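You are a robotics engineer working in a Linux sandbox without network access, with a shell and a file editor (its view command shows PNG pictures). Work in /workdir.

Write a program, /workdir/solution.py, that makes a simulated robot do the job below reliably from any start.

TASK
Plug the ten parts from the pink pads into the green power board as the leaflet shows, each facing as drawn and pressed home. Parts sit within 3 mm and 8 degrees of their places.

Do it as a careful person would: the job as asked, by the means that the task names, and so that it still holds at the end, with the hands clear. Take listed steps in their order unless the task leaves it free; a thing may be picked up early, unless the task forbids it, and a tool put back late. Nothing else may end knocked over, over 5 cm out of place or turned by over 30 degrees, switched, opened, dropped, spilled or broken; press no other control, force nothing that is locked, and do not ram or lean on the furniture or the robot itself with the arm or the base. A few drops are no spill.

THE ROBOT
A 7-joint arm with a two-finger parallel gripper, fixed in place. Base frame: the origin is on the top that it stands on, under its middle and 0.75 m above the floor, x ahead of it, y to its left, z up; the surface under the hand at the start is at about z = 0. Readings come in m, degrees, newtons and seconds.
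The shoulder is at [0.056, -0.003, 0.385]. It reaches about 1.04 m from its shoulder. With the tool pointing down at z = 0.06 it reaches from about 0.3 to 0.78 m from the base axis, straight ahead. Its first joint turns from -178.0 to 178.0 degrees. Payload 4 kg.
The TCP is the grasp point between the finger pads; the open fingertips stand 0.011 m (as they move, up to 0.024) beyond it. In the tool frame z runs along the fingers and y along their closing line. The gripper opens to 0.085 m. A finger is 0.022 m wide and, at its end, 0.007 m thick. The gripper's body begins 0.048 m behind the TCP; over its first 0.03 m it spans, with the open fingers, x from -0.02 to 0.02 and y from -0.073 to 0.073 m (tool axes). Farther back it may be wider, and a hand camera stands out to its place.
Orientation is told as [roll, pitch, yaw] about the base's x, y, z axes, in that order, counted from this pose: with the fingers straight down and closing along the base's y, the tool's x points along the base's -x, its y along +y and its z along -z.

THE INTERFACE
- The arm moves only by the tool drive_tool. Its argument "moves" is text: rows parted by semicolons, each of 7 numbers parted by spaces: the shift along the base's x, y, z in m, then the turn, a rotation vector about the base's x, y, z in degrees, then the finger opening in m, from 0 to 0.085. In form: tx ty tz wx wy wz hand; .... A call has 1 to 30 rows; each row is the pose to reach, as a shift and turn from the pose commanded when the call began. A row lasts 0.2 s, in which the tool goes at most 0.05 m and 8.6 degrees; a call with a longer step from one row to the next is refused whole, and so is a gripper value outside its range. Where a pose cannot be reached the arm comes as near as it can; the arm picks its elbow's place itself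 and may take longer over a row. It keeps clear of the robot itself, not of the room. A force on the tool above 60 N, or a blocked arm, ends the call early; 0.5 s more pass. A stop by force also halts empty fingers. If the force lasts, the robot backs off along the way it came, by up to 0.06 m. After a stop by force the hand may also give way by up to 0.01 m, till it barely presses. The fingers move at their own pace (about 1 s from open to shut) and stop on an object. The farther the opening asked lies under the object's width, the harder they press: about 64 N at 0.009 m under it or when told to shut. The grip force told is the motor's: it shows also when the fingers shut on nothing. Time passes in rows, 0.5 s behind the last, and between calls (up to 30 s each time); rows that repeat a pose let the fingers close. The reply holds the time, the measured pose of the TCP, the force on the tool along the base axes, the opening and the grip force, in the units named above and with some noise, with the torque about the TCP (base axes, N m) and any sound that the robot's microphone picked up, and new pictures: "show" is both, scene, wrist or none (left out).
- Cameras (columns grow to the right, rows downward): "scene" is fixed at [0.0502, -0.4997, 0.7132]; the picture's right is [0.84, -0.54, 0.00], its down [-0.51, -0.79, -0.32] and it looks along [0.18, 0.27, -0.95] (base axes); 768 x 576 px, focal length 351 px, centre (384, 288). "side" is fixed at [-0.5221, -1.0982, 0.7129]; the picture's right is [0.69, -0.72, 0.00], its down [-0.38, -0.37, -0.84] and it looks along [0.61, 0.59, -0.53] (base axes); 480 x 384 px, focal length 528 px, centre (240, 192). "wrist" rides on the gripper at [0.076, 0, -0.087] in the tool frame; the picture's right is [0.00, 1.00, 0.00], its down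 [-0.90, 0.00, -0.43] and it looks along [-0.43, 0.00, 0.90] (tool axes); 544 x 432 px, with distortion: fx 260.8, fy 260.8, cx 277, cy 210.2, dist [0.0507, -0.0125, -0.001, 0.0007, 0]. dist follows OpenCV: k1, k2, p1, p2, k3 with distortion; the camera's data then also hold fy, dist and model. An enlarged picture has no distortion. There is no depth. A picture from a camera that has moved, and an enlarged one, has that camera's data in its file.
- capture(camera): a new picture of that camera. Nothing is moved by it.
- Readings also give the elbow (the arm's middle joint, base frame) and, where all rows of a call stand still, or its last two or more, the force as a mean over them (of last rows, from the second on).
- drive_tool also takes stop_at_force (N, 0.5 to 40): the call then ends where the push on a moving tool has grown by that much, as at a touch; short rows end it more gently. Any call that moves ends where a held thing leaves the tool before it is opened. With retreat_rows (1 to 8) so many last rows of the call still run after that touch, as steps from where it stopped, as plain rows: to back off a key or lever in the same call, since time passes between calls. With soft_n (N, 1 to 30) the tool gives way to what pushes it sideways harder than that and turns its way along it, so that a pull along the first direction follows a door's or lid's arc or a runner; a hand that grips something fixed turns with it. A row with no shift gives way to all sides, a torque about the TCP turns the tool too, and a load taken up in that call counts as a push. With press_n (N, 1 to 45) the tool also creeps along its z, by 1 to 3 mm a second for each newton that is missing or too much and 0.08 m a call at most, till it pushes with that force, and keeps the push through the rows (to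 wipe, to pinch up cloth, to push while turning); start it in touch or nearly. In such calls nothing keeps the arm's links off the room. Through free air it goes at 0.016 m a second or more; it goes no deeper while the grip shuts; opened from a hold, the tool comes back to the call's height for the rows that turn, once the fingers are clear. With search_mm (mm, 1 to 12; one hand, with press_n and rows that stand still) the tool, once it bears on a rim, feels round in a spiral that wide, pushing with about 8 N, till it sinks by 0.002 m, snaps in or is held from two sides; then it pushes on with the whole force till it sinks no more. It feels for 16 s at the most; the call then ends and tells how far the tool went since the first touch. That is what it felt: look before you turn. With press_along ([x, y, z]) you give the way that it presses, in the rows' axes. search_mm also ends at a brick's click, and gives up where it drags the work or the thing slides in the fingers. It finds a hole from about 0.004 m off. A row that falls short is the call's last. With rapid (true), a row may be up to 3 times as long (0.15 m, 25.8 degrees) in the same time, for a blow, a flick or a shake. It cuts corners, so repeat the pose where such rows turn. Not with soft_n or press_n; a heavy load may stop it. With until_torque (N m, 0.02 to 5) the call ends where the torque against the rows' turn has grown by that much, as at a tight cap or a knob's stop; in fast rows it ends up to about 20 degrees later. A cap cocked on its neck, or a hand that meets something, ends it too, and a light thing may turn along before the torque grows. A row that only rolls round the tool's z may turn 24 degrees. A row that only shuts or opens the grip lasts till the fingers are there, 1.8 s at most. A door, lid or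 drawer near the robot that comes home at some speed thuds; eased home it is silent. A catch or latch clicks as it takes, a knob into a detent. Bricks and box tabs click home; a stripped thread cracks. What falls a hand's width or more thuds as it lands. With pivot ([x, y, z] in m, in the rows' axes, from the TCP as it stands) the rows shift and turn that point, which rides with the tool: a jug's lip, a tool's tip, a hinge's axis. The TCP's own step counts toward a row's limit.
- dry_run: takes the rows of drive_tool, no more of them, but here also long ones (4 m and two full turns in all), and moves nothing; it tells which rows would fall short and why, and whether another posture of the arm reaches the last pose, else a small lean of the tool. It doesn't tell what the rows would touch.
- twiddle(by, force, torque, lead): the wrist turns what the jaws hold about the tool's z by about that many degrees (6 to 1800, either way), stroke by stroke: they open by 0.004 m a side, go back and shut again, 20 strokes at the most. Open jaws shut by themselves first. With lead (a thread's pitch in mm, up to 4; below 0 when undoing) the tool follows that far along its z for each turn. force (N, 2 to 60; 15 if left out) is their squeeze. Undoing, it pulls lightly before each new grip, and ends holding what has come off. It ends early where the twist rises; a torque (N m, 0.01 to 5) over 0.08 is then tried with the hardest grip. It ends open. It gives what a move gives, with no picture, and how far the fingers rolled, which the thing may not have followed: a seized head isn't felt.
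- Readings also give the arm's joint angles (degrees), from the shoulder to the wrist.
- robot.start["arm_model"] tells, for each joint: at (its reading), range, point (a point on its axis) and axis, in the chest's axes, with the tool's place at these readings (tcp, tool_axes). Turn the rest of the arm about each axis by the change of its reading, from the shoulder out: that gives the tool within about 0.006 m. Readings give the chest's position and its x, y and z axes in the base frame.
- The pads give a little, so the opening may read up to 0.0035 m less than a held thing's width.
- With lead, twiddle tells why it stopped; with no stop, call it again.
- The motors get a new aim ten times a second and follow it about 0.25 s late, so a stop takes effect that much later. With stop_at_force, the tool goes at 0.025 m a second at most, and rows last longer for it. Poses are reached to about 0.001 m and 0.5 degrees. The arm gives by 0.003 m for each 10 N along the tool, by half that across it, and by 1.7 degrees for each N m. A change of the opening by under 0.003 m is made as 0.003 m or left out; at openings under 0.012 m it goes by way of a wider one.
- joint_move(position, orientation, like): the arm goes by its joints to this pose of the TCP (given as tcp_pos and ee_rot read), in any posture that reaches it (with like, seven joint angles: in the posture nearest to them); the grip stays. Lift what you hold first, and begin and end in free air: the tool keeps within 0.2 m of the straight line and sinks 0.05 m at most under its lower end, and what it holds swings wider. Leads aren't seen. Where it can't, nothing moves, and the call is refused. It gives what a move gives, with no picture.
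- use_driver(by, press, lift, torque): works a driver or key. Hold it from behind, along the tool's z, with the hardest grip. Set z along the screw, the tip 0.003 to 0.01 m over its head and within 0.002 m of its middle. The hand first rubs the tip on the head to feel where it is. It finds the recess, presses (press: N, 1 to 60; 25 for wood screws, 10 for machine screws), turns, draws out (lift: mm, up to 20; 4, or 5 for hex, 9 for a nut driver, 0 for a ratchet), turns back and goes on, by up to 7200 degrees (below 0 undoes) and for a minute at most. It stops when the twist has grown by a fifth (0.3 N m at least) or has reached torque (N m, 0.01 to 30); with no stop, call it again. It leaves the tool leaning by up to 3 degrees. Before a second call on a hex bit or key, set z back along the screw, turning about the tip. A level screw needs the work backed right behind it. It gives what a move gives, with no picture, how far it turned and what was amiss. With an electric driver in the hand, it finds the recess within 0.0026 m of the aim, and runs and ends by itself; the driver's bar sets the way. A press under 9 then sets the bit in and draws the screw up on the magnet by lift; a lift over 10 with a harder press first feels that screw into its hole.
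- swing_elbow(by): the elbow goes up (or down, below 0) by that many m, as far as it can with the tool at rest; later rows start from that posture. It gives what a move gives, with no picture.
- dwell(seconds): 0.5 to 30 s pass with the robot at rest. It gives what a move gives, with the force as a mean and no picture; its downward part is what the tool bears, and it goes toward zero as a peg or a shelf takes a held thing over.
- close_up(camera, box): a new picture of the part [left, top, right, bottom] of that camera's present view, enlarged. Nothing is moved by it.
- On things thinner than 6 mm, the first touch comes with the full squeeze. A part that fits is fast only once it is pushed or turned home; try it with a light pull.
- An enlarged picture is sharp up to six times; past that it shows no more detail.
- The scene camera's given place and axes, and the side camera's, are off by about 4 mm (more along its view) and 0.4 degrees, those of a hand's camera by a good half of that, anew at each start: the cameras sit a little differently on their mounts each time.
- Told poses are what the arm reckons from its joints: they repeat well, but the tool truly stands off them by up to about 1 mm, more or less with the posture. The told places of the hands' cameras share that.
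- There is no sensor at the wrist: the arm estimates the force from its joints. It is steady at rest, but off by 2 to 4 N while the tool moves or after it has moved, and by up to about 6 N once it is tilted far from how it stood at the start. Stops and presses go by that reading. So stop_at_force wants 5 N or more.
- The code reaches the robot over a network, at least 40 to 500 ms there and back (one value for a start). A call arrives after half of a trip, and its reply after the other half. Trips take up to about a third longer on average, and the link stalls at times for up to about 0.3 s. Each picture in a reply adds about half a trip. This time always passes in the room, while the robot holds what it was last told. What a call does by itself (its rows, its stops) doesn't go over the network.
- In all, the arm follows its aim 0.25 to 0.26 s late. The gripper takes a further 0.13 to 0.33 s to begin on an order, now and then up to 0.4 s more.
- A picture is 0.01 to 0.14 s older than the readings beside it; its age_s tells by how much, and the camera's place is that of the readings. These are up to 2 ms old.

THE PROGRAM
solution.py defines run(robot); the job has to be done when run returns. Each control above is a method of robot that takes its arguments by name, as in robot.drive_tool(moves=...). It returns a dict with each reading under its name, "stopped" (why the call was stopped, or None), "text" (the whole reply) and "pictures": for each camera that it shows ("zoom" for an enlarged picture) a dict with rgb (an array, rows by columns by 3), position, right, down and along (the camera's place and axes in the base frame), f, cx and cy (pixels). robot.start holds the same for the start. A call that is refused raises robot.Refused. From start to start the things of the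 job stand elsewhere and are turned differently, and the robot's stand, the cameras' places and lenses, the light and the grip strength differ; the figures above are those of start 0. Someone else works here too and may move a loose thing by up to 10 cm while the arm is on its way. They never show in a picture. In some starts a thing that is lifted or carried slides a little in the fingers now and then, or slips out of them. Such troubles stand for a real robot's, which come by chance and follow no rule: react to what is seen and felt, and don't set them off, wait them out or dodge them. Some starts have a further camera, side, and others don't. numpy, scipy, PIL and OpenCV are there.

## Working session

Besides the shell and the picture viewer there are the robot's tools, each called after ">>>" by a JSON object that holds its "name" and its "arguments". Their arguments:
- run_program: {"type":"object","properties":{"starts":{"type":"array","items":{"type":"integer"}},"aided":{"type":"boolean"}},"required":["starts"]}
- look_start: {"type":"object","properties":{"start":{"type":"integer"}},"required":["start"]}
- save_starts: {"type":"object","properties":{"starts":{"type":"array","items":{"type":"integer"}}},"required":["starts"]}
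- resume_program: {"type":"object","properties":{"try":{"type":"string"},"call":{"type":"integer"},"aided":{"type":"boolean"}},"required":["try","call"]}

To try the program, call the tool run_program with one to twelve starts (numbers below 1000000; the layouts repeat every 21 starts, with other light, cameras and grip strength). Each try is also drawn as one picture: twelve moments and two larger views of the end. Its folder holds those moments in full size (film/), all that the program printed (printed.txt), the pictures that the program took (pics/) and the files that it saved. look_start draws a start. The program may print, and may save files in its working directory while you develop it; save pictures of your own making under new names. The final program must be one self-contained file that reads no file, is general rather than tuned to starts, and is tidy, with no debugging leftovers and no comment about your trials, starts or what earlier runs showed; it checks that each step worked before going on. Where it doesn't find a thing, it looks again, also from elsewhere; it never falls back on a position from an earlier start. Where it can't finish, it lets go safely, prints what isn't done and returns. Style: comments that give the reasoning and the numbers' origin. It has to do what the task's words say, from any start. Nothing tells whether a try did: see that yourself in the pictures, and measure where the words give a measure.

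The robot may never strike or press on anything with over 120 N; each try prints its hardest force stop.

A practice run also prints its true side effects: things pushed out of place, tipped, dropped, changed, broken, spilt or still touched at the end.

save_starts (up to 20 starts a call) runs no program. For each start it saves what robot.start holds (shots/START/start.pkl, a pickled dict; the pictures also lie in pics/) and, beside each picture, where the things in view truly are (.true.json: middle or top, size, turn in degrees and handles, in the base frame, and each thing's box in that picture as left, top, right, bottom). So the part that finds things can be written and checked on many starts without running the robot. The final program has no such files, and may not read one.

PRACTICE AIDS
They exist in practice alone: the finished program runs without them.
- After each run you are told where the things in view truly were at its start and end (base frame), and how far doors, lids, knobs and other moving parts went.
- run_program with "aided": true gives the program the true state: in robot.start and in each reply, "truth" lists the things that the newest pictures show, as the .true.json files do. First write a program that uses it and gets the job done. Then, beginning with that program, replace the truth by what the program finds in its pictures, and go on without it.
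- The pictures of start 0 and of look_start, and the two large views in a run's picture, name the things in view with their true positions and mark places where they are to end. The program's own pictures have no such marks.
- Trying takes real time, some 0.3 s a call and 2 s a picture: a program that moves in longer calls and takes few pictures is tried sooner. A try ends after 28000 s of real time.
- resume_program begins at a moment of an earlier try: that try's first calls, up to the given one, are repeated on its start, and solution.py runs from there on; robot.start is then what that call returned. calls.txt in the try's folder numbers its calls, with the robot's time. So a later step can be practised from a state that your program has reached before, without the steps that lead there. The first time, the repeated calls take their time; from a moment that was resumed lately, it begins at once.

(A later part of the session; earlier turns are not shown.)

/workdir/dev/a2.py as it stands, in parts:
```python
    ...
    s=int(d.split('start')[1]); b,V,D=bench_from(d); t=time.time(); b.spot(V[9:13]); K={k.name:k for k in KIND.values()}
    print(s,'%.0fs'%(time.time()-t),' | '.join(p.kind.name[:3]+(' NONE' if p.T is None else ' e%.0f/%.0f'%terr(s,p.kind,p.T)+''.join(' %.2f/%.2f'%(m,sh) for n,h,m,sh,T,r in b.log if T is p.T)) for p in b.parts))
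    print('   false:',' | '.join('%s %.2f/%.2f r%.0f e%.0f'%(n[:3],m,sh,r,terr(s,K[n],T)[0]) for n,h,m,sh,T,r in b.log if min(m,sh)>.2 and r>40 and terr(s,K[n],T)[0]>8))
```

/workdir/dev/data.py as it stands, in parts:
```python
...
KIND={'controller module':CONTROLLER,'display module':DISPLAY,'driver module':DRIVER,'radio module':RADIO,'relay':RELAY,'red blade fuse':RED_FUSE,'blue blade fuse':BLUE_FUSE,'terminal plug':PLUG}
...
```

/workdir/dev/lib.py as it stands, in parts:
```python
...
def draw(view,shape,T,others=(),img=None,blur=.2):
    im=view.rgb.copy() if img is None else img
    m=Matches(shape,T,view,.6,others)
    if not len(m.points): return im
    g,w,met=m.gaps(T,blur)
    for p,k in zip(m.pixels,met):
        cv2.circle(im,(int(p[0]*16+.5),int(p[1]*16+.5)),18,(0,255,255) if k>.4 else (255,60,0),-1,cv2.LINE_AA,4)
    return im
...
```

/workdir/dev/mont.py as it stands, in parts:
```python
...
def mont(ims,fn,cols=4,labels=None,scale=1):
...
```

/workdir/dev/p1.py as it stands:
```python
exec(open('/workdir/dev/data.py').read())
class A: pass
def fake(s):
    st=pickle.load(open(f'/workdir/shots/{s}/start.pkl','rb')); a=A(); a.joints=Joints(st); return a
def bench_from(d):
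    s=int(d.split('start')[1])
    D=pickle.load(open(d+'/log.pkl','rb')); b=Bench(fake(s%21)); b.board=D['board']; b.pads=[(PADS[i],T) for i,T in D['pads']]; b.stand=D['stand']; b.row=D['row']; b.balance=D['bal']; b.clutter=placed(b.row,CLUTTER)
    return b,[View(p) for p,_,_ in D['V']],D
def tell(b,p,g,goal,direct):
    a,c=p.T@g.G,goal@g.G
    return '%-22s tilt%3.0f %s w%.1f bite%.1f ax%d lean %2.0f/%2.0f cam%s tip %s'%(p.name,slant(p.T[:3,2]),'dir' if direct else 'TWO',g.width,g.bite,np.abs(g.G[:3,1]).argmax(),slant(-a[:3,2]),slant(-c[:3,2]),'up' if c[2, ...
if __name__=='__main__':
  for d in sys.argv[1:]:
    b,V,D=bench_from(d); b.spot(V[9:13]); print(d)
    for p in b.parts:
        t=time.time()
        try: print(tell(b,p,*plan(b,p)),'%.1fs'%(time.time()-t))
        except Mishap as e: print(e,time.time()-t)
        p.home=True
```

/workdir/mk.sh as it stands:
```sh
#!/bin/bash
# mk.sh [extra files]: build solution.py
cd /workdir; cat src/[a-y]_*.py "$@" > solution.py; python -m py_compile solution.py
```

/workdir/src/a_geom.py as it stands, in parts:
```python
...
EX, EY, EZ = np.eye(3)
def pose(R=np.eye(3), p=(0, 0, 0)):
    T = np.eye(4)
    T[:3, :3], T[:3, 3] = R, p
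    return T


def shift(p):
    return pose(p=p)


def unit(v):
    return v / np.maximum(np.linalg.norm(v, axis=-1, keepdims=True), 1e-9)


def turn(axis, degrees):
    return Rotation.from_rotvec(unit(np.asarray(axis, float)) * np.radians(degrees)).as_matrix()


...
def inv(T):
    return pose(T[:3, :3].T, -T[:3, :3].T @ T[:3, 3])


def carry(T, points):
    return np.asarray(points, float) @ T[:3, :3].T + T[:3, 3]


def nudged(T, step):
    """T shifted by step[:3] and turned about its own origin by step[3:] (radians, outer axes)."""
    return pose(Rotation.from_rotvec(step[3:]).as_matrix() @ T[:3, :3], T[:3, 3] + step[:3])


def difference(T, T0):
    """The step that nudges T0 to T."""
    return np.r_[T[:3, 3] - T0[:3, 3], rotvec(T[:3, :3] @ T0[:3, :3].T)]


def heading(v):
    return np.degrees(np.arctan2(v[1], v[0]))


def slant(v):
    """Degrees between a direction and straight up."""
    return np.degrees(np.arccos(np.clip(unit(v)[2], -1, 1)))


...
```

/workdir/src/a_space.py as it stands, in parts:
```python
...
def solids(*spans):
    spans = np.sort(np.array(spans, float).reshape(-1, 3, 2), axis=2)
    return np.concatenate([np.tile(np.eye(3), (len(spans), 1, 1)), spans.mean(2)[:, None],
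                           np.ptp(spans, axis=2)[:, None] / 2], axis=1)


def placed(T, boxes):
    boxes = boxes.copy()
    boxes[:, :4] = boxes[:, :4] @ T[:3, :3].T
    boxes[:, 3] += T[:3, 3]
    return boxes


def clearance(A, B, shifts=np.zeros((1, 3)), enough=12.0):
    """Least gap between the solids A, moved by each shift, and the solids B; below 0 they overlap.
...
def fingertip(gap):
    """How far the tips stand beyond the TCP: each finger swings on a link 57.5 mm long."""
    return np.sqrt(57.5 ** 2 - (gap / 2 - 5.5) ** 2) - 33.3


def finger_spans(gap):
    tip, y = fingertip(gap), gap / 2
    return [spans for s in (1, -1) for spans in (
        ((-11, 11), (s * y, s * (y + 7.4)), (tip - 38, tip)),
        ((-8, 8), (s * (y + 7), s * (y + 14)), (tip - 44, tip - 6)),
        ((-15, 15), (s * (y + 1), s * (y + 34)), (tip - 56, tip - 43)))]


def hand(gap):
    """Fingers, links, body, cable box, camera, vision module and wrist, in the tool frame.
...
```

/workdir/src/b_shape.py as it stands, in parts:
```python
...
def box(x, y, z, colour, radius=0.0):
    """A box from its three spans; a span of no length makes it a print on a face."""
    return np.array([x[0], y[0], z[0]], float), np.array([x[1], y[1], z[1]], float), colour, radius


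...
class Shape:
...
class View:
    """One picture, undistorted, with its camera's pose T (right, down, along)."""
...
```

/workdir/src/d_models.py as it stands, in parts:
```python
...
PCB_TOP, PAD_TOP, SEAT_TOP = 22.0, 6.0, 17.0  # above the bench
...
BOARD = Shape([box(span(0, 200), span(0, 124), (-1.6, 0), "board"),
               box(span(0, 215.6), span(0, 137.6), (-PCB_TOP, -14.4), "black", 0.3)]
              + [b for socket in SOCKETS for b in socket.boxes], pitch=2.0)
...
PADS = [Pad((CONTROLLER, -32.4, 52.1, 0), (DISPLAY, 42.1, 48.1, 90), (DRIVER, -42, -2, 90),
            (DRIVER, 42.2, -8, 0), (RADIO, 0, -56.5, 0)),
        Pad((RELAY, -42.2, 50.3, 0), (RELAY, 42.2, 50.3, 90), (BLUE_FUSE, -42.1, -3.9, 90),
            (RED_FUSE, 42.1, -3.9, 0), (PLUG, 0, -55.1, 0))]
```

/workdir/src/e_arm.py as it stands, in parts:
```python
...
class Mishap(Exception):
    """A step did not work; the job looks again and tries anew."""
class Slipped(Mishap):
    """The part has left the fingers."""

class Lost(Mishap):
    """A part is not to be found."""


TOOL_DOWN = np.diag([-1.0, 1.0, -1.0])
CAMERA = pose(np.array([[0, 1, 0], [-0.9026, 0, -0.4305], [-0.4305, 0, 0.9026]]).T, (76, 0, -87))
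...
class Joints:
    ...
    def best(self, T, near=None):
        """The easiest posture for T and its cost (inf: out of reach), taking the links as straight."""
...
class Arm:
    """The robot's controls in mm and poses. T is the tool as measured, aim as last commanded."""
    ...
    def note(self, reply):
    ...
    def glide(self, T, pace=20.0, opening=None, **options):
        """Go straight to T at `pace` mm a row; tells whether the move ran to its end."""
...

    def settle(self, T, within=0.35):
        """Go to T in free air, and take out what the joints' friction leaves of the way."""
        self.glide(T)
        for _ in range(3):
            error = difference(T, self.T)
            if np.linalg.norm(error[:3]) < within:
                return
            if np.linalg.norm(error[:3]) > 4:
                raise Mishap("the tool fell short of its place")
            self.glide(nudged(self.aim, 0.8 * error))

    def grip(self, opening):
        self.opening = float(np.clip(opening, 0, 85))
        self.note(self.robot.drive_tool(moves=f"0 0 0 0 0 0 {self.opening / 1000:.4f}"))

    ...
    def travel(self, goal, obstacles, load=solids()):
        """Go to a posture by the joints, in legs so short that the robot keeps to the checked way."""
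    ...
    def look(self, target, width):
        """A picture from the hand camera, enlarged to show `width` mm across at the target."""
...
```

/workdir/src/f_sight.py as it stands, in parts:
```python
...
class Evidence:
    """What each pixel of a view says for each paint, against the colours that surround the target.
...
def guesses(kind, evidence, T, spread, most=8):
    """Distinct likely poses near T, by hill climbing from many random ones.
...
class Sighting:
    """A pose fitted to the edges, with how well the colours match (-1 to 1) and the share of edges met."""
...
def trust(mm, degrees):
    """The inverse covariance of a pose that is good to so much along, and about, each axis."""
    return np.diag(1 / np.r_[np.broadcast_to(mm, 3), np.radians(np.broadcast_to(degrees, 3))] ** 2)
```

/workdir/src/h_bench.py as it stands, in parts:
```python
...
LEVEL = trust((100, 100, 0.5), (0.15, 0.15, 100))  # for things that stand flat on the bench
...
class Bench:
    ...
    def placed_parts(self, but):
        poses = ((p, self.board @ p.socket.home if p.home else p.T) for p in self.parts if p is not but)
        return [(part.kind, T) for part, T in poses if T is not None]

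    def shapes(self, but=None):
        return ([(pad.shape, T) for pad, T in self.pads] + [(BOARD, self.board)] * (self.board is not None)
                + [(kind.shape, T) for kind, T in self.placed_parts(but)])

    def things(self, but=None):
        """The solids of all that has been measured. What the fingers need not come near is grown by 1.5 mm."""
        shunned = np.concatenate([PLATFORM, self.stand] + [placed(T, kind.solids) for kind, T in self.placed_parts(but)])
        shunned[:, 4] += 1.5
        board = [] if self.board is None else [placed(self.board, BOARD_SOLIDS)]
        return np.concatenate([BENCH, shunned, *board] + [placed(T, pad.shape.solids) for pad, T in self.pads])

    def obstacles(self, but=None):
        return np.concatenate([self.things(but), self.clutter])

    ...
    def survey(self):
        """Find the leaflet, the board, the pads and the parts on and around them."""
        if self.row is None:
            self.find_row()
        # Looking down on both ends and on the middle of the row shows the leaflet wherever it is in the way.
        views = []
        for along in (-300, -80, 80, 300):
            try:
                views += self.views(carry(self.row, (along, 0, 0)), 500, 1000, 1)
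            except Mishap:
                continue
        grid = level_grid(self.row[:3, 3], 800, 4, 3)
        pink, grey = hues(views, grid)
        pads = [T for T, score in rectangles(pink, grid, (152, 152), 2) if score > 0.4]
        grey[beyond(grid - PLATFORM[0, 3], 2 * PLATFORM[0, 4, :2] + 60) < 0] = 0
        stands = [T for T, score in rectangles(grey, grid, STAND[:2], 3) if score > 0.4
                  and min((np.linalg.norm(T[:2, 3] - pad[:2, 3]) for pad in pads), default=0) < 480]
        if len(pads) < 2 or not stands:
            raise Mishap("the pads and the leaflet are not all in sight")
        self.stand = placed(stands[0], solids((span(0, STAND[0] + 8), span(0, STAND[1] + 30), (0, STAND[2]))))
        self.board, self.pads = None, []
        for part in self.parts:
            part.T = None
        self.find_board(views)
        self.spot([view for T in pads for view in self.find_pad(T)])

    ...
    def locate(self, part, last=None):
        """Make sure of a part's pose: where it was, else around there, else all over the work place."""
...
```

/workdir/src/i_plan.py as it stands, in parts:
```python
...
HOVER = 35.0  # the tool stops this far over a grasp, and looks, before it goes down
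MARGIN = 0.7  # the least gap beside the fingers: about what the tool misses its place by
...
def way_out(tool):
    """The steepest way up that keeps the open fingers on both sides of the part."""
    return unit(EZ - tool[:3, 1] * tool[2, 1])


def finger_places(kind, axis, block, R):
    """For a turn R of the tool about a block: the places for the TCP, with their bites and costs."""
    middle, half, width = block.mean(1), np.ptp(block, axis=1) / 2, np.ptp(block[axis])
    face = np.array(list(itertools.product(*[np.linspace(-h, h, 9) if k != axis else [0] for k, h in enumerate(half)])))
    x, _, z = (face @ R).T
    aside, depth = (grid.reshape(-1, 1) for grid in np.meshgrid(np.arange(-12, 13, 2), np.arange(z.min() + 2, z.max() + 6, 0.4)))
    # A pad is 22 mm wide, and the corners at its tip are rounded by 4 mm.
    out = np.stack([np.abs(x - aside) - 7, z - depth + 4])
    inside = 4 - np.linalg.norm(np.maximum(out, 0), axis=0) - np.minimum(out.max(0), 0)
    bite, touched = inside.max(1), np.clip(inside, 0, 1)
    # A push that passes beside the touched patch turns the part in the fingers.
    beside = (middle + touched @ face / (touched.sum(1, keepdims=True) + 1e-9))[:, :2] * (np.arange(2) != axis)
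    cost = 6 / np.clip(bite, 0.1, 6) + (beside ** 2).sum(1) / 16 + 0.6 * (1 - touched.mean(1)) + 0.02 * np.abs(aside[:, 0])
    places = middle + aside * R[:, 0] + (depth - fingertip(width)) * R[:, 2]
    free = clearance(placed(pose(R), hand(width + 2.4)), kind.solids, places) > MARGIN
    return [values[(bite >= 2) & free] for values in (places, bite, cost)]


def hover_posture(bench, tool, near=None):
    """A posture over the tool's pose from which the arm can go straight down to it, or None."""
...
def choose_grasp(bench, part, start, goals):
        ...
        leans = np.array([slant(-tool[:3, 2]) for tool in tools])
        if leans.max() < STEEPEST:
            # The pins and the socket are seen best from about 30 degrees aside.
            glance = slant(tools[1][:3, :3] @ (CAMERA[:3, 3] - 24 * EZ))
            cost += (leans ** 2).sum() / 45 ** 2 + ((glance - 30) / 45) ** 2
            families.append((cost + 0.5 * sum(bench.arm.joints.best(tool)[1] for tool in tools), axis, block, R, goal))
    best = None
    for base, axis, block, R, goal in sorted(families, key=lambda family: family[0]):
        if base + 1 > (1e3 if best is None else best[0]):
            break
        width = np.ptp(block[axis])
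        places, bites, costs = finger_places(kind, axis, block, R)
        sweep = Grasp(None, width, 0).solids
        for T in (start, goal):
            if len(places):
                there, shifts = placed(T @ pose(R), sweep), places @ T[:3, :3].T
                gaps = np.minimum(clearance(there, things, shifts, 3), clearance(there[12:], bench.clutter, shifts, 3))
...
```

```bash
cd /workdir && python - <<'E'
s=open('src/i_plan.py').read()
s=s.replace("""    # A pad is 22 mm wide, and the corners at its tip are rounded by 4 mm.
    out = np.stack([np.abs(x - aside) - 7, z - depth + 4])
    inside = 4 - np.linalg.norm(np.maximum(out, 0), axis=0) - np.minimum(out.max(0), 0)
""","""    inside = np.minimum(11 - np.abs(x - aside), depth - z)  # a pad is 22 mm wide
""").replace("cost = 6 / np.clip(bite, 0.1, 6)","cost = 10 / np.clip(bite, 0.1, 6)").replace("if base + 1 > (1e3","if base + 10 / 6 > (1e3").replace("np.arange(z.min() + 2, z.max() + 6, 0.4)","np.arange(z.min() + 2, z.max() + 6, 0.3)").replace("(bite >= 2)","(bite >= 1.8)")
open('src/i_plan.py','w').write(s)
E
cat > src/j_job.py <<'E'
# ----------------------------------------------------------------------------
# The job
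# ----------------------------------------------------------------------------

TOUCH = 7.0  # N; the force reading is off by up to 4 N while the tool moves
STIFFNESS = 2.6  # N for each mm that the tool is sent into something hard


def along_axes(R, info):
    """An inverse covariance that is given in the axes R, in the outer axes."""
    both = np.kron(np.eye(2), R[:3, :3])
    return both @ info @ both.T


class Job:
    """held is the pose, in the tool's axes, of the part that the fingers have in the grasp."""

    def __init__(self, robot):
        self.arm = Arm(robot)
        self.bench = Bench(self.arm)
        self.part = self.grasp = self.held = None

    def load(self):
        return solids() if self.held is None else placed(self.held, self.part.kind.solids)

    def in_view(self):
        """The shapes that hide things from the hand camera: the fingers and what they hold."""
        fingers = Shape([box(*spans, "black") for spans in finger_spans(self.arm.gap)], pitch=10)
        return [(fingers, self.arm.T)] + ([] if self.held is None else [(self.part.kind.shape, self.arm.T @ self.held)])

    def hover(self, tool):
        q = hover_posture(self.bench, tool, self.arm.q)
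        if q is None:
            raise Mishap("the place is out of reach")
        self.arm.travel(q, self.bench.obstacles(), self.load())

    def lower(self, way, pace=1.0):
        """Move on slowly by that vector; tells whether nothing was touched."""
        return self.arm.glide(shift(way) @ self.arm.aim, pace, stop_at_force=TOUCH)

    def rise(self, way):
        """Start slowly, since pins may still be in their holes."""
        self.arm.glide(shift(10 * unit(way)) @ self.arm.T, 3)
        self.arm.glide(shift(way - 10 * unit(way)) @ self.arm.aim, 10)

    def let_go(self):
        self.arm.grip(self.grasp.opening)
        self.held = None
        self.rise(HOVER * way_out(self.arm.T))

    def pick(self, grasp):
        arm, part, kind = self.arm, self.part, self.part.kind
        arm.grip(grasp.opening)
        self.hover(part.T @ grasp.G)
        # A last look shows that the part is still there, and takes out this posture's own error.
        view = arm.look(carry(part.T, kind.shape.middle), 3 * kind.radius)
        T, share = fit(kind.shape, part.T, [view], (1.5, 1, 0.6), (part.T, trust((0.5, 0.5, 0.2), 1)),
                       self.bench.shapes(part) + self.in_view())
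        if share < 0.4:
            raise Mishap(f"the {part.name} is not where it was")
        tool, out = T @ grasp.G, way_out(T @ grasp.G)
        reached = arm.glide(shift(18 * out) @ tool, 5, stop_at_force=TOUCH)
        if reached:
            arm.settle(shift(18 * out) @ tool)
            reached = self.lower(-18 * out, 1.5) or (arm.T[:3, 3] - tool[:3, 3]) @ out < 1.2
        if not reached:
            self.rise(HOVER * out)
            raise Mishap(f"the fingers met something over the {part.name}")
        if not arm.stopped:
            arm.settle(tool, aim=arm.aim)
        arm.grip(grasp.closing)
        # The fingers centre the part and square it to their faces; only the rest of their miss remains.
        miss = difference(inv(tool) @ arm.T, np.eye(4)) * [1, 0, 1, 0, 1, 0]
        self.grasp, self.held, part.T = grasp, inv(grasp.G @ nudged(np.eye(4), miss)), None
        if not self.holding():
            self.let_go()
            raise Mishap(f"the fingers did not close on the {part.name} as they should")
        self.rise((HOVER + 10) * EZ)

    def holding(self):
        """The pads give by up to 3.5 mm."""
        return self.arm.squeeze > 5 and max(self.grasp.width - 3.8, 1) < self.arm.gap < self.grasp.width + 1.5

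    def watch_part(self):
        """Measure how the part sits in the fingers now."""
        arm, kind = self.arm, self.part.kind
        if not self.holding():
            raise Slipped(f"the {self.part.name} is no longer in the fingers")
        T, fingers = arm.T @ self.held, self.in_view()[:1]
        middle = carry(T, kind.shape.middle)
        view = arm.look(middle, 3 * kind.radius + 10)
        evidence = [Evidence(view, self.bench.balance, middle, kind.radius + 5, fingers)]
        # Between flat pads a part can only slide in their plane and turn about their closing line.
        found = Sighting(kind, evidence, T, fingers, (T, along_axes(arm.T, trust((0.5, 0.4, 0.5), (1, 3, 1)))))
        slides = np.array([np.r_[4 * arm.T[:3, 0], 0, 0, 0], np.r_[4 * arm.T[:3, 2], 0, 0, 0], np.r_[0, 0, 0, 0.25 * arm.T[:3, 1]]])
        starts = [(S, (S, along_axes(arm.T, trust((2, 0.4, 2), (1.5, 10, 1.5))))) for S in [T, *guesses(kind, evidence, T, slides)]]
        slid = likeliest(kind, evidence, starts, fingers, 4)
        if slid.share > found.share + 0.06:
            found = slid
        if found.share < 0.35:
            raise Mishap(f"the {self.part.name} does not show in the fingers as it should")
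        self.held = inv(arm.T) @ found.T

    def watch_board(self):
        """Measure the board around the socket from where the hand is; it is loose and may have moved."""
        bench = self.bench
        view = self.arm.look(carry(bench.board, self.part.socket.home[:3, 3]), 190)
        level = pose(turn(EZ, heading(bench.board[:3, 0])), (*bench.board[:2, 3], PCB_TOP))
        others = self.in_view() + [(kind.shape, T) for kind, T in bench.placed_parts(None)]
        for reaches in ((2, 1.2, 0.6), (8, 5, 3, 1.5, 0.6)):
            T, share = fit(BOARD, level, [view], reaches, (level, LEVEL), others)
            if share > 0.35:
                bench.board = T
                return
        raise Moved("the board is not where it was")

    def height(self):
        """How far the held part is above home."""
        return carry(inv(self.bench.board @ self.part.socket.home), (self.arm.T @ self.held)[:3, 3])[2]

    def push(self, most, depth):
        """Push down in steps of about 6 N until the part snaps in, the force is reached or the tool has sunk by depth."""
        arm, start = self.arm, self.arm.T[2, 3]
        while not arm.snapped and STIFFNESS * (arm.T[2, 3] - arm.aim[2, 3]) < most and start - arm.T[2, 3] < depth:
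            if not arm.glide(shift(-2.3 * EZ) @ arm.aim, 1.2):
                break
        arm.glide(shift((arm.T[2, 3] - arm.aim[2, 3]) * EZ) @ arm.aim, 3)

    def insert(self, facing):
        """Bring the held part's pins into the socket and push as hard as the grasp allows."""
        arm, bench, kind = self.arm, self.bench, self.part.kind

        def tool(height=0.0):
            return shift(height * EZ) @ bench.board @ self.part.socket.home @ facing @ inv(self.held)

        self.watch_part()
        self.hover(tool())
        over = kind.plug_length + 2.5
        # One camera tells least well how far things are, so after a miss try nearer and farther.
        for offset in (0, 0, 1.2, -1.2, 2.4, -2.4):
            for height in (over + 6, over)[offset != 0:]:
                self.watch_board()
                self.watch_part()
                if clearance(placed(tool(), hand(self.grasp.width)), bench.things())[0] < -1.5:
                    raise Mishap(f"the {self.part.name} has slid too far in the fingers")
                sight = unit((arm.T[:3, :3] @ (CAMERA[:3, 3] - 24 * EZ)) * [1, 1, 0])
                arm.settle(shift(offset * sight) @ tool(height))
            arm.snapped = False
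            self.lower(-(over + 1) * EZ)
            if self.height() < kind.plug_length - 2:
                self.push(np.clip(8 * self.grasp.bite - 5, 10, 40), self.height() + 1)
                return self.let_go()
            arm.glide(shift((over + 2 - self.height()) * EZ) @ arm.T, 3)
        raise Mishap(f"the pins of the {self.part.name} do not find the socket")

    def press(self):
        """Press a part that stands in its socket home with the closed fingertips."""
        arm, bench, part = self.arm, self.bench, self.part
        options = []
        for yaw in (90, 270, 0, 180):  # the seam between the fingers had better cross the part's long top edges
            R = turn(EZ, yaw) @ TOOL_DOWN
            G = part.socket.home @ pose(R, part.kind.crown + fingertip(0) * EZ)
            if clearance(placed(bench.board @ G, hand(0)), bench.things(part))[0] > MARGIN:
                options.append((arm.joints.best(bench.board @ G, arm.q)[1] + 2 * (yaw % 180 == 0), G))
        if not options:
            raise Mishap(f"the fingers find no room on the {part.name}")
        G = min(options, key=lambda option: option[0])[1]
        arm.grip(0)
        self.hover(bench.board @ G)
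        self.watch_board()
        arm.settle(shift(12 * EZ) @ bench.board @ G)
        self.lower(-13 * EZ)
        above = arm.T[2, 3] - (bench.board @ G)[2, 3]
        if above < part.kind.plug_length - 1:
            self.push(50, above + 1)
        self.rise(HOVER * EZ)

    def put_down(self, place):
        arm = self.arm
        self.watch_part()
        self.hover(place @ inv(self.held))
        self.watch_part()
        arm.settle(shift(8 * EZ) @ place @ inv(self.held))
        self.lower(-9 * EZ)
        self.part.T = arm.T @ self.held
        self.let_go()

    def plug_in(self, part):
        """One try at a part, from wherever it is."""
        bench, self.part = self.bench, part
        direct = False
        while not direct:
            bench.locate(part)
            grasp, goal, direct = plan(bench, part)
            facing = inv(bench.board @ part.socket.home) @ goal
            self.pick(grasp)
            if not direct:
                self.put_down(goal)
        self.insert(facing)
        part.T = bench.board @ part.socket.home
        if not self.arm.snapped:
            self.press()
        part.home = self.arm.snapped


E
python - <<'E'
s=open('/workdir/src/e_arm.py').read()
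s=s.replace('''class Lost(Mishap):''','''class Moved(Mishap):
    """The board is no longer where it was."""


class Lost(Mishap):''')
s=s.replace('''    def settle(self, T, within=0.35):
        """Go to T in free air, and take out what the joints' friction leaves of the way."""
        self.glide(T)
''','''    def settle(self, T, within=0.35, aim=None):
        """Go to T in free air, and take out what the joints' friction leaves of the way."""
        if aim is None:
            self.glide(T)
''')
open('/workdir/src/e_arm.py','w').write(s)
E
cat > dev/hook.py <<'E'


import pickle,time,traceback
LOG=[]; PICS=[]
def say(*a):
    LOG.append('[%d] '%CALLS[0]+' '.join(str(x) for x in a))
CALLS=[0]
def r(v,n=1): return str(np.round(v,n).tolist()).replace(' ','')
class Spy:
    def __init__(s,robot): s._r=robot
    def __getattr__(s,k):
        v=getattr(s._r,k)
        if k in('start','Refused'): return v
        def call(**kw):
            CALLS[0]+=1; return v(**kw)
        return call
def _wrap(cls,name,after):
    f=getattr(cls,name)
    def g(self,*a,**k):
        try: out=f(self,*a,**k)
        except Mishap as e:
            say('!!',name,type(e).__name__,e); raise
        after(self,out,*a,**k); return out
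    setattr(cls,name,g)
_fit=fit; LAST=[]
def fit(*a,**k):
    o=_fit(*a,**k); LAST[:]=[o]; return o
_lk=likeliest; LL=[]
def likeliest(*a,**k):
    o=_lk(*a,**k); LL[:]=[o]; return o
_plan=plan
def plan(b,p):
    g,goal,direct=o=_plan(b,p); a,c=p.T@g.G,goal@g.G
    say('PLAN %s at %s tilt%.0f %s w%.1f bite%.1f ax%d lean %.0f/%.0f cam%s tip %s'%(p.name,r(p.T[:3,3]),slant(p.T[:3,2]),'dir' if direct else 'TWO',g.width,g.bite,np.abs(g.G[:3,1]).argmax(),slant(-a[:3,2]),slant(-c[:3,2]),'up' if c[2,0]>0 else 'dn',r(carry(g.G,fingertip(g.width)*EZ))))
    return o
def keep(tag,items):
    v=PICS[-1]; v['tag']=tag; v['items']=items
def _look(s,v,t,w):
    PICS.append(dict(jpg=cv2.imencode('.jpg',v.rgb,[1,95])[1],f=v.f,c=v.centre,T=v.T,tool=s.T,gap=s.gap,call=CALLS[0],tag='',items=[]))
_wrap(Arm,'look',_look)
def _glide(s,o,T,*a,**k):
    if k or (a and a[0]<2): say('   glide z%.2f aim%.2f'%(s.T[2,3],T[2,3]),'F',r(s.force),'gap%.1f'%s.gap,'SNAP'*s.snapped,(s.stopped or '')[:40])
_wrap(Arm,'glide',_glide)
_wrap(Arm,'grip',lambda s,o,w: say('   grip %.1f -> %.1f %.0fN F'%(w,s.gap,s.squeeze),r(s.force)))
_wrap(Arm,'travel',lambda *a,**k: None)
def _ins(s,o,p):
    f=LL[0]; say('inspect',p.name,o,'%.2f/%.2f'%(f.match,f.share),r(f.T[:3,3]))
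    for v in PICS[-2:]: v['tag']='insp'; v['items']=[(p.kind.name,f.T)]
_wrap(Bench,'inspect',_ins)
_wrap(Bench,'spot',lambda s,o,v: say('spot missing',[p.name for p in s.parts if p.T is None and not p.home]))
_wrap(Bench,'find_board',lambda s,o,*a,**k: say('board',r(s.board[:3,3]),r(heading(s.board[:3,0]))))
def _wp(s,o):
    d=difference(s.held,inv(s.grasp.G)); T=s.arm.T@s.held; sh=_fit(s.part.kind.shape,T,[View(dict(rgb=cv2.imdecode(PICS[-1]['jpg'],1),f=PICS[-1]['f'],cx=PICS[-1]['c'][0]+.5,cy=PICS[-1]['c'][1]+.5,right=EX,down=EY,along=EZ,position=EX),PICS[-1]['T'])],(.6,),(T,trust(.01,.01)),s.in_view()[:1])[1]
    say('  held',r(d[:3]),r(np.degrees(d[3:])),'%.2f slid %.2f/%.2f'%(sh,LL[0].match,LL[0].share)); keep('held',[(s.part.kind.name,T)])
_wrap(Job,'watch_part',_wp)
PB=[np.eye(4)]
def _wb(s,o):
    T=s.bench.board; h=s.part.socket.home[:3,3]; say('  board',r(carry(T,h)-carry(PB[0],h)),'%.2f'%LAST[0][1]); PB[0]=T; keep('board',[('board',T)])
_wrap(Job,'watch_board',_wb)
_lower=Job.lower
def lower(s,*a,**k):
    o=_lower(s,*a,**k)
    if s.held is not None: say('   height %.1f'%s.height())
    return o
Job.lower=lower
_wrap(Job,'push',lambda s,o,m,d: say('  pushed most %.0f'%m,'height %.1f'%s.height() if s.held is not None else '',s.arm.snapped))
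for n in('pick','insert','press','put_down'): _wrap(Job,n,lambda s,o,*a,n=n: say(n,'done'))
def dump(job):
    open('log.txt','w').write('\n'.join(LOG)+'\n'); b=job.bench
    pickle.dump(dict(P=PICS,row=b.row,board=b.board,pads=[(PADS.index(p),T) for p,T in b.pads],stand=b.stand,parts=[(p.T,p.home) for p in b.parts],cam=job.arm.camera,bal=b.balance),open('log.pkl','wb'))
E
cat > dev/r1.py <<'E'
def run(robot):
    job=Job(Spy(robot)); t=time.time()
    try:
        job.bench.survey(); PB[0]=job.bench.board
        for p in job.bench.parts:
            try: job.plug_in(p)
            except Mishap as e:
                say('MISHAP',e); print(p.name,e)
                if job.held is not None: break
    except Exception: print(traceback.format_exc()[-600:])
    dump(job); print([int(p.home) for p in job.bench.parts],round(time.time()-t))
E
./mk.sh dev/hook.py dev/r1.py
```

```text
(no output)
```

>>> {"name": "run_program", "arguments": {"starts": [0]}}

```text
start 0: the program ran to its end; ended at 213 s after 150 calls; force stops 0; side effects: none; picture: runs/017_start0/film.png
truly, at the start (base frame, m): power board middle [0.026, -0.425, 0.016], turned -94.0 degrees; controller module middle [0.083, -0.174, 0.018], turned -93.0 degrees; display module middle [0.075, -0.248, 0.018], turned -3.0 degrees; driver module middle [0.029, -0.162, 0.022], turned -3.0 degrees; driver module middle [0.019, -0.245, 0.022], turned -93.0 degrees; radio module middle [-0.028, -0.201, 0.03], turned -93.0 degrees; relay middle [0.04, -0.597, 0.025], turned -4.0 degrees; relay middle [0.091, -0.685, 0.025], turned -4.0 degrees; red blade fuse middle [0.037, -0.681, 0.02], turned -94.0 degrees; blue blade fuse middle [0.125, -0.659, 0.008], turned 47.0 degrees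; terminal plug middle [0.027, -0.63, 0.013], turned -9.0 degrees; fume extractor switch middle [0.52, -0.495, 0.149], turned to -10.0 degrees (shut -10.0, open 10.0); brass wool middle [0.33, -0.39, 0.022], slid to -0.0 (shut 0.0, open 0.012); soldering iron middle [0.404, -0.31, 0.036], turned 0.0 degrees; brass tip cleaner middle [0.33, -0.39, 0.015], turned -90.0 degrees; extractor rotor middle [0.513, -0.45, 0.074], turned to 0.0 degrees (shut 0.0, open 360.0)
truly, at the end (base frame, m): power board middle [0.026, -0.425, 0.016], turned -94.0 degrees; controller module middle [0.06, -0.362, 0.035], turned -94.0 degrees; display module middle [0.124, -0.212, 0.01], turned -135.0 degrees; driver module middle [0.029, -0.162, 0.022], turned -3.0 degrees; driver module middle [0.019, -0.245, 0.022], turned -93.0 degrees; radio module middle [-0.028, -0.201, 0.03], turned -93.0 degrees; relay middle [0.04, -0.597, 0.025], turned -4.0 degrees; relay middle [0.091, -0.685, 0.025], turned -4.0 degrees; red blade fuse middle [0.037, -0.681, 0.02], turned -94.0 degrees; blue blade fuse middle [0.125, -0.659, 0.008], turned 47.0 degrees; terminal plug middle [0.027, -0.63, 0.013], turned -9.0 degrees; module pad middle [0.029, -0.204, 0.011], turned -93.0 degrees; yellow wire offcut middle [0.212, -0.212, 0.001]; red wire offcut middle [0.206, -0.178, 0.001]; solder reel middle [0.215, -0.325, 0.011], turned -90.0 degrees; lamp circuit board middle [0.225, -0.42, 0.011], turned -99.0 degrees
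truly, parts that move: fume extractor switch turns from -10 (shut) to 10 (open) degrees: -10 at the start, -10 to -10 on the way, -10 at the end; brass wool slides from 0 (shut) to 12 (open) mm: -0 at the start, -0 to -0 on the way, -0 at the end; extractor rotor turns from 0 (shut) to 360 (open) degrees: 0 at the start, 0 to 0 on the way, 0 at the end
display (DISPLAY) the part slipped out of the fingers
[0, 0, 0, 0, 0, 0, 0, 0, 0, 0] 248
```

```bash
cd /workdir && cat runs/017_start0/log.txt | cut -c1-170; sed -n 35,50p runs/017_start0/calls.txt | cut -c1-200
```

```text
[19] board [25.8,-424.9,22.0] -93.5
[29] spot missing ['relay (RELAY 2)']
[34] inspect controller (MCU) True 1.01/0.87 [82.3,-174.4,16.8]
[34] PLAN controller (MCU) at [82.3,-174.4,16.8] tilt0 dir w18.0 bite2.5 ax1 lean 15/15 camup tip [-5.8,0.0,3.8]
[35]    grip 26.0 -> 26.4 0N F [-0.1,0.6,0.4]
[39]    glide z61.30 aim61.90 F [-0.1,0.2,-1.5] gap26.4  
[44]    glide z44.10 aim44.62 F [0.3,2.3,1.2] gap26.4  
[48]    grip 14.0 -> 18.0 18N F [1.5,-0.3,1.0]
[50] pick done
[51]   held [-0.3,-0.1,0.4] [0.3,-0.3,-0.6] 0.77 slid 0.50/0.78
[53]   board [0.2,0.4,0.5] 0.56
[54]   held [-0.1,-0.1,0.3] [0.3,-0.2,-0.6] 0.76 slid 0.42/0.77
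[59]   board [-0.0,-0.3,-0.3] 0.53
[60]   held [-0.2,-0.1,0.3] [0.5,-0.3,-0.6] 0.75 slid 0.57/0.76
[65]    glide z63.10 aim57.35 F [-0.3,1.7,1.5] gap18.0  stopped in row 8: the force on the tool 
[65]    height 5.1
[67]   board [-0.2,0.3,0.4] 0.53
[68]   held [-0.0,-0.1,0.1] [0.7,-0.0,-0.5] 0.76 slid 0.37/0.78
[73]   board [0.1,-0.3,0.0] 0.54
[74]   held [-0.0,-0.1,0.1] [0.8,-0.1,-0.5] 0.75 slid 0.47/0.77
[79]    glide z63.10 aim57.05 F [0.2,1.2,0.0] gap18.0  stopped in row 8: the force on the tool 
[79]    height 4.9
[81]   board [-0.2,0.0,-0.1] 0.54
[82]   held [0.1,-0.1,-0.0] [0.9,0.1,-0.5] 0.75 slid 0.44/0.76
[87]    glide z63.40 aim57.15 F [1.7,1.9,1.2] gap18.0  stopped in row 6: the force on the tool 
[87]    height 5.5
[89]   board [0.3,0.2,0.0] 0.53
[90]   held [0.2,-0.2,-0.1] [1.1,0.3,-0.5] 0.76 slid 0.76/0.77
[95]    glide z63.50 aim56.96 F [0.2,0.2,-0.3] gap18.0  stopped in row 8: the force on the tool 
[95]    height 5.7
[97]   board [-0.1,-0.6,-0.4] 0.53
[98]   held [0.1,-0.1,-0.0] [0.8,-0.4,-0.3] 0.75 slid 0.40/0.76
[103]    glide z59.90 aim55.82 F [2.1,0.2,1.2] gap18.0  stopped in row 10: the force on the tool
[103]    height 2.4
[104]    glide z59.90 aim57.60 F [1.3,-0.1,5.4] gap18.0  
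[105]    glide z59.90 aim55.30 F [1.1,0.9,10.5] gap18.0  
[106]    glide z59.90 aim53.00 F [1.2,2.3,18.0] gap18.0  
[107]   pushed most 15 height 2.4 False
[108]    grip 26.0 -> 26.1 0N F [0.9,-0.7,0.2]
[110] insert done
[111]    grip 0.0 -> 0.0 49N F [-1.5,1.1,-0.8]
[113]   board [0.1,0.5,0.1] 0.77
[116]    glide z64.50 aim60.89 F [-1.7,0.2,-0.2] gap0.0  stopped in row 11: the force on the tool
[117]    glide z64.20 aim62.20 F [-0.6,1.2,3.4] gap0.0  
[118]    glide z64.00 aim59.90 F [-0.8,2.1,8.9] gap0.0  
[119]    glide z64.10 aim57.60 F [-1.0,3.2,14.1] gap0.0  
[120]    glide z64.00 aim55.30 F [-1.2,4.1,19.2] gap0.0  
[121]    glide z64.00 aim53.00 F [-1.5,5.5,26.7] gap0.0  
[122]    glide z63.90 aim50.70 F [-1.7,6.4,31.8] gap0.0  
[123]    glide z63.90 aim48.40 F [-2.0,7.3,36.8] gap0.0  
[124]    glide z63.80 aim46.10 F [-2.2,8.3,41.9] gap0.0  
[125]    glide z63.80 aim43.80 F [-2.5,9.7,49.2] gap0.0  
[126]   pushed most 50  False
[128] press done
[132] inspect display (DISPLAY) True 0.55/0.86 [74.5,-248.2,16.9]
[132] PLAN display (DISPLAY) at [74.5,-248.2,16.9] tilt1 dir w34.0 bite6.2 ax0 lean 11/10 camup tip [0.0,0.8,-1.2]
[133]    grip 42.0 -> 42.0 0N F [0.4,0.1,0.2]
[139]    glide z56.70 aim56.52 F [-0.8,1.2,-0.9] gap42.0  
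[144]    glide z38.40 aim38.57 F [1.3,0.5,-0.1] gap42.0  
[146]    grip 25.0 -> 33.9 55N F [-0.2,0.3,-0.2]
[148] pick done
[149]   held [0.3,-0.0,0.1] [0.2,-1.5,-0.3] 0.67 slid 0.29/0.70
[150] !! travel Slipped the part slipped out of the fingers
[150] !! insert Slipped the part slipped out of the fingers
[150] MISHAP the part slipped out of the fingers
35 66.2 s drive_tool
36 68.2 s joint_move
37 70.3 s joint_move
38 70.5 s close_up
39 72.2 s drive_tool
40 73.3 s drive_tool
41 74.3 s drive_tool
42 75.3 s drive_tool
43 76.3 s drive_tool
44 79.6 s drive_tool
45 80.6 s drive_tool
46 81.6 s drive_tool
47 82.6 s drive_tool
48 83.9 s drive_tool
49 85.5 s drive_tool
50 87.1 s drive_tool
```

```bash
cd /workdir && cat > dev/v.py <<'E'
# v.py run call... : show pictures (with overlay) taken at these calls; call suffix r = raw
exec(open('/workdir/dev/data.py').read())
K={k.name:k.shape for k in KIND.values()}; K['board']=BOARD
def view_of(p): return View(dict(rgb=cv2.imdecode(p['jpg'],1),f=p['f'],cx=p['c'][0]+.5,cy=p['c'][1]+.5,right=EX,down=EY,along=EZ,position=EX),p['T'])
if __name__=='__main__':
    d=glob.glob('/workdir/runs/%s*'%sys.argv[1])[0]; D=pickle.load(open(d+'/log.pkl','rb')); ims=[]
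    for a in sys.argv[2:]:
        c=int(a.rstrip('r')); p=min(D['P'],key=lambda p:abs(p['call']-c)); v=view_of(p); im=v.rgb.copy()
        if not a.endswith('r'):
            for n,T in p['items']: draw(v,K[n],T,img=im)
        ims.append(im)
    mont(ims,'pics/m1.png',2 if len(ims)<5 else 3)
E
python dev/v.py 017 59r 60r 60 113r
```

```text
(no output)
```

View /workdir/pics/m1.png

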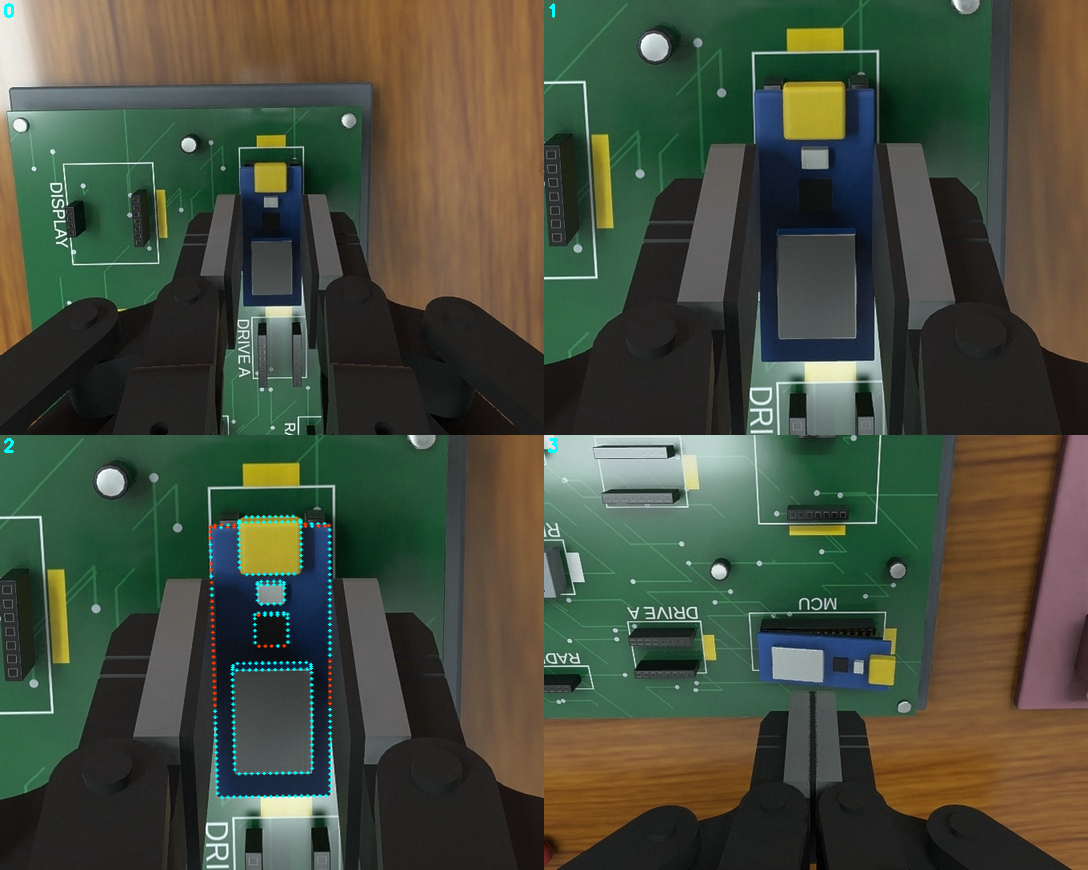

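```bash
cd /workdir && cat > dev/ex8.py <<'E'
def run(robot):
    st=pickle.load(open('/workdir/shots/0/start.pkl','rb'))
    class R: pass
    rr=R(); rr.start=st; arm=Arm(rr); arm.robot=robot; arm.note(robot.start); arm.aim=arm.T; arm.opening=14
    z0=arm.T[2,3]; print(arm.T[:3,3].round(1))
    for k in range(12):
        arm.glide(shift(-(3.5 if k==0 else 1.5)*EZ)@arm.aim,1)
        print('h%.1f aim%.1f'%(arm.T[2,3]-57.9+0.4,arm.aim[2,3]-57.5),r(arm.T[:2,3]),r(arm.force),r(robot.capture(camera='scene')['time']) if 0 else '',arm.snapped)
        if arm.snapped or arm.force[2]>20: break
    v=arm.look(carry(arm.T,24*EZ),80); cv2.imwrite('a.png',v.rgb[...,::-1])
E
./mk.sh dev/hook.py dev/ex8.py; sed -n 58,66p runs/017_start0/calls.txt
```

```text
58 95.3 s drive_tool
59 95.5 s close_up
60 95.7 s close_up
61 97.0 s drive_tool
62 98.1 s drive_tool
63 99.1 s drive_tool
64 100.2 s drive_tool
65 102.4 s drive_tool
66 103.6 s drive_tool
```

>>> {"name": "resume_program", "arguments": {"try": "017_start0", "call": 64}}

```text
start 0: the program ran to its end; ended at 112 s after 10 calls; force stops 0; side effects: pb controller is still touched; picture: runs/018_start0/film.png
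truly, at the start (base frame, m): power board middle [0.026, -0.425, 0.016], turned -94.0 degrees; controller module middle [0.083, -0.174, 0.018], turned -93.0 degrees; display module middle [0.075, -0.248, 0.018], turned -3.0 degrees; driver module middle [0.029, -0.162, 0.022], turned -3.0 degrees; driver module middle [0.019, -0.245, 0.022], turned -93.0 degrees; radio module middle [-0.028, -0.201, 0.03], turned -93.0 degrees; relay middle [0.04, -0.597, 0.025], turned -4.0 degrees; relay middle [0.091, -0.685, 0.025], turned -4.0 degrees; red blade fuse middle [0.037, -0.681, 0.02], turned -94.0 degrees; blue blade fuse middle [0.125, -0.659, 0.008], turned 47.0 degrees; terminal plug middle [0.027, -0.63, 0.013], turned -9.0 degrees; fume extractor switch middle [0.52, -0.495, 0.149], turned to -10.0 degrees (shut -10.0, open 10.0); brass wool middle [0.33, -0.39, 0.022], slid to -0.0 (shut 0.0, open 0.012); soldering iron middle [0.404, -0.31, 0.036], turned 0.0 degrees; brass tip cleaner middle [0.33, -0.39, 0.015], turned -90.0 degrees; extractor rotor middle [0.513, -0.45, 0.074], turned to 0.0 degrees (shut 0.0, open 360.0)
truly, at the end (base frame, m): power board middle [0.026, -0.425, 0.016], turned -94.0 degrees; controller module middle [0.06, -0.365, 0.034], turned -94.0 degrees; display module middle [0.075, -0.248, 0.018], turned -3.0 degrees; driver module middle [0.029, -0.162, 0.022], turned -3.0 degrees; driver module middle [0.019, -0.245, 0.022], turned -93.0 degrees; radio module middle [-0.028, -0.201, 0.03], turned -93.0 degrees; relay middle [0.04, -0.597, 0.025], turned -4.0 degrees; relay middle [0.091, -0.685, 0.025], turned -4.0 degrees; red blade fuse middle [0.037, -0.681, 0.02], turned -94.0 degrees; blue blade fuse middle [0.125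, -0.659, 0.008], turned 47.0 degrees; terminal plug middle [0.027, -0.63, 0.013], turned -9.0 degrees; pin header offcut middle [0.176, -0.361, 0.001], turned -110.0 degrees; solder reel middle [0.215, -0.325, 0.011], turned -90.0 degrees; module pad middle [0.029, -0.204, 0.011], turned -93.0 degrees; lamp circuit board middle [0.225, -0.42, 0.011], turned -99.0 degrees; pliers middle [0.208, -0.583, 0.008], turned -73.0 degrees
truly, parts that move: fume extractor switch turns from -10 (shut) to 10 (open) degrees: -10 at the start, -10 to -10 on the way, -10 at the end; brass wool slides from 0 (shut) to 12 (open) mm: -0 at the start, -0 to -0 on the way, -0 at the end; extractor rotor turns from 0 (shut) to 360 (open) degrees: 0 at the start, 0 to 0 on the way, 0 at the end
[  60.2 -365.4   66.6]
h6.2 aim5.6 [59.7,-365.4] [-1.2,0.4,1.5]  False
h5.7 aim4.1 [59.6,-365.3] [0.2,2.3,4.4]  False
h5.1 aim2.6 [59.3,-365.3] [0.1,2.8,7.6]  False
h4.8 aim1.1 [59.3,-365.3] [-0.2,2.5,10.1]  False
h3.9 aim-0.4 [59.6,-365.6] [-0.2,1.4,10.9]  False
h3.5 aim-1.9 [59.6,-365.7] [0.1,2.7,14.2]  False
h2.2 aim-3.4 [59.4,-366.3] [0.0,1.4,15.7]  False
h1.8 aim-4.9 [59.4,-366.3] [-0.4,2.7,18.1]  False
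h1.2 aim-6.4 [59.4,-366.2] [-1.6,3.2,21.0]  False
```

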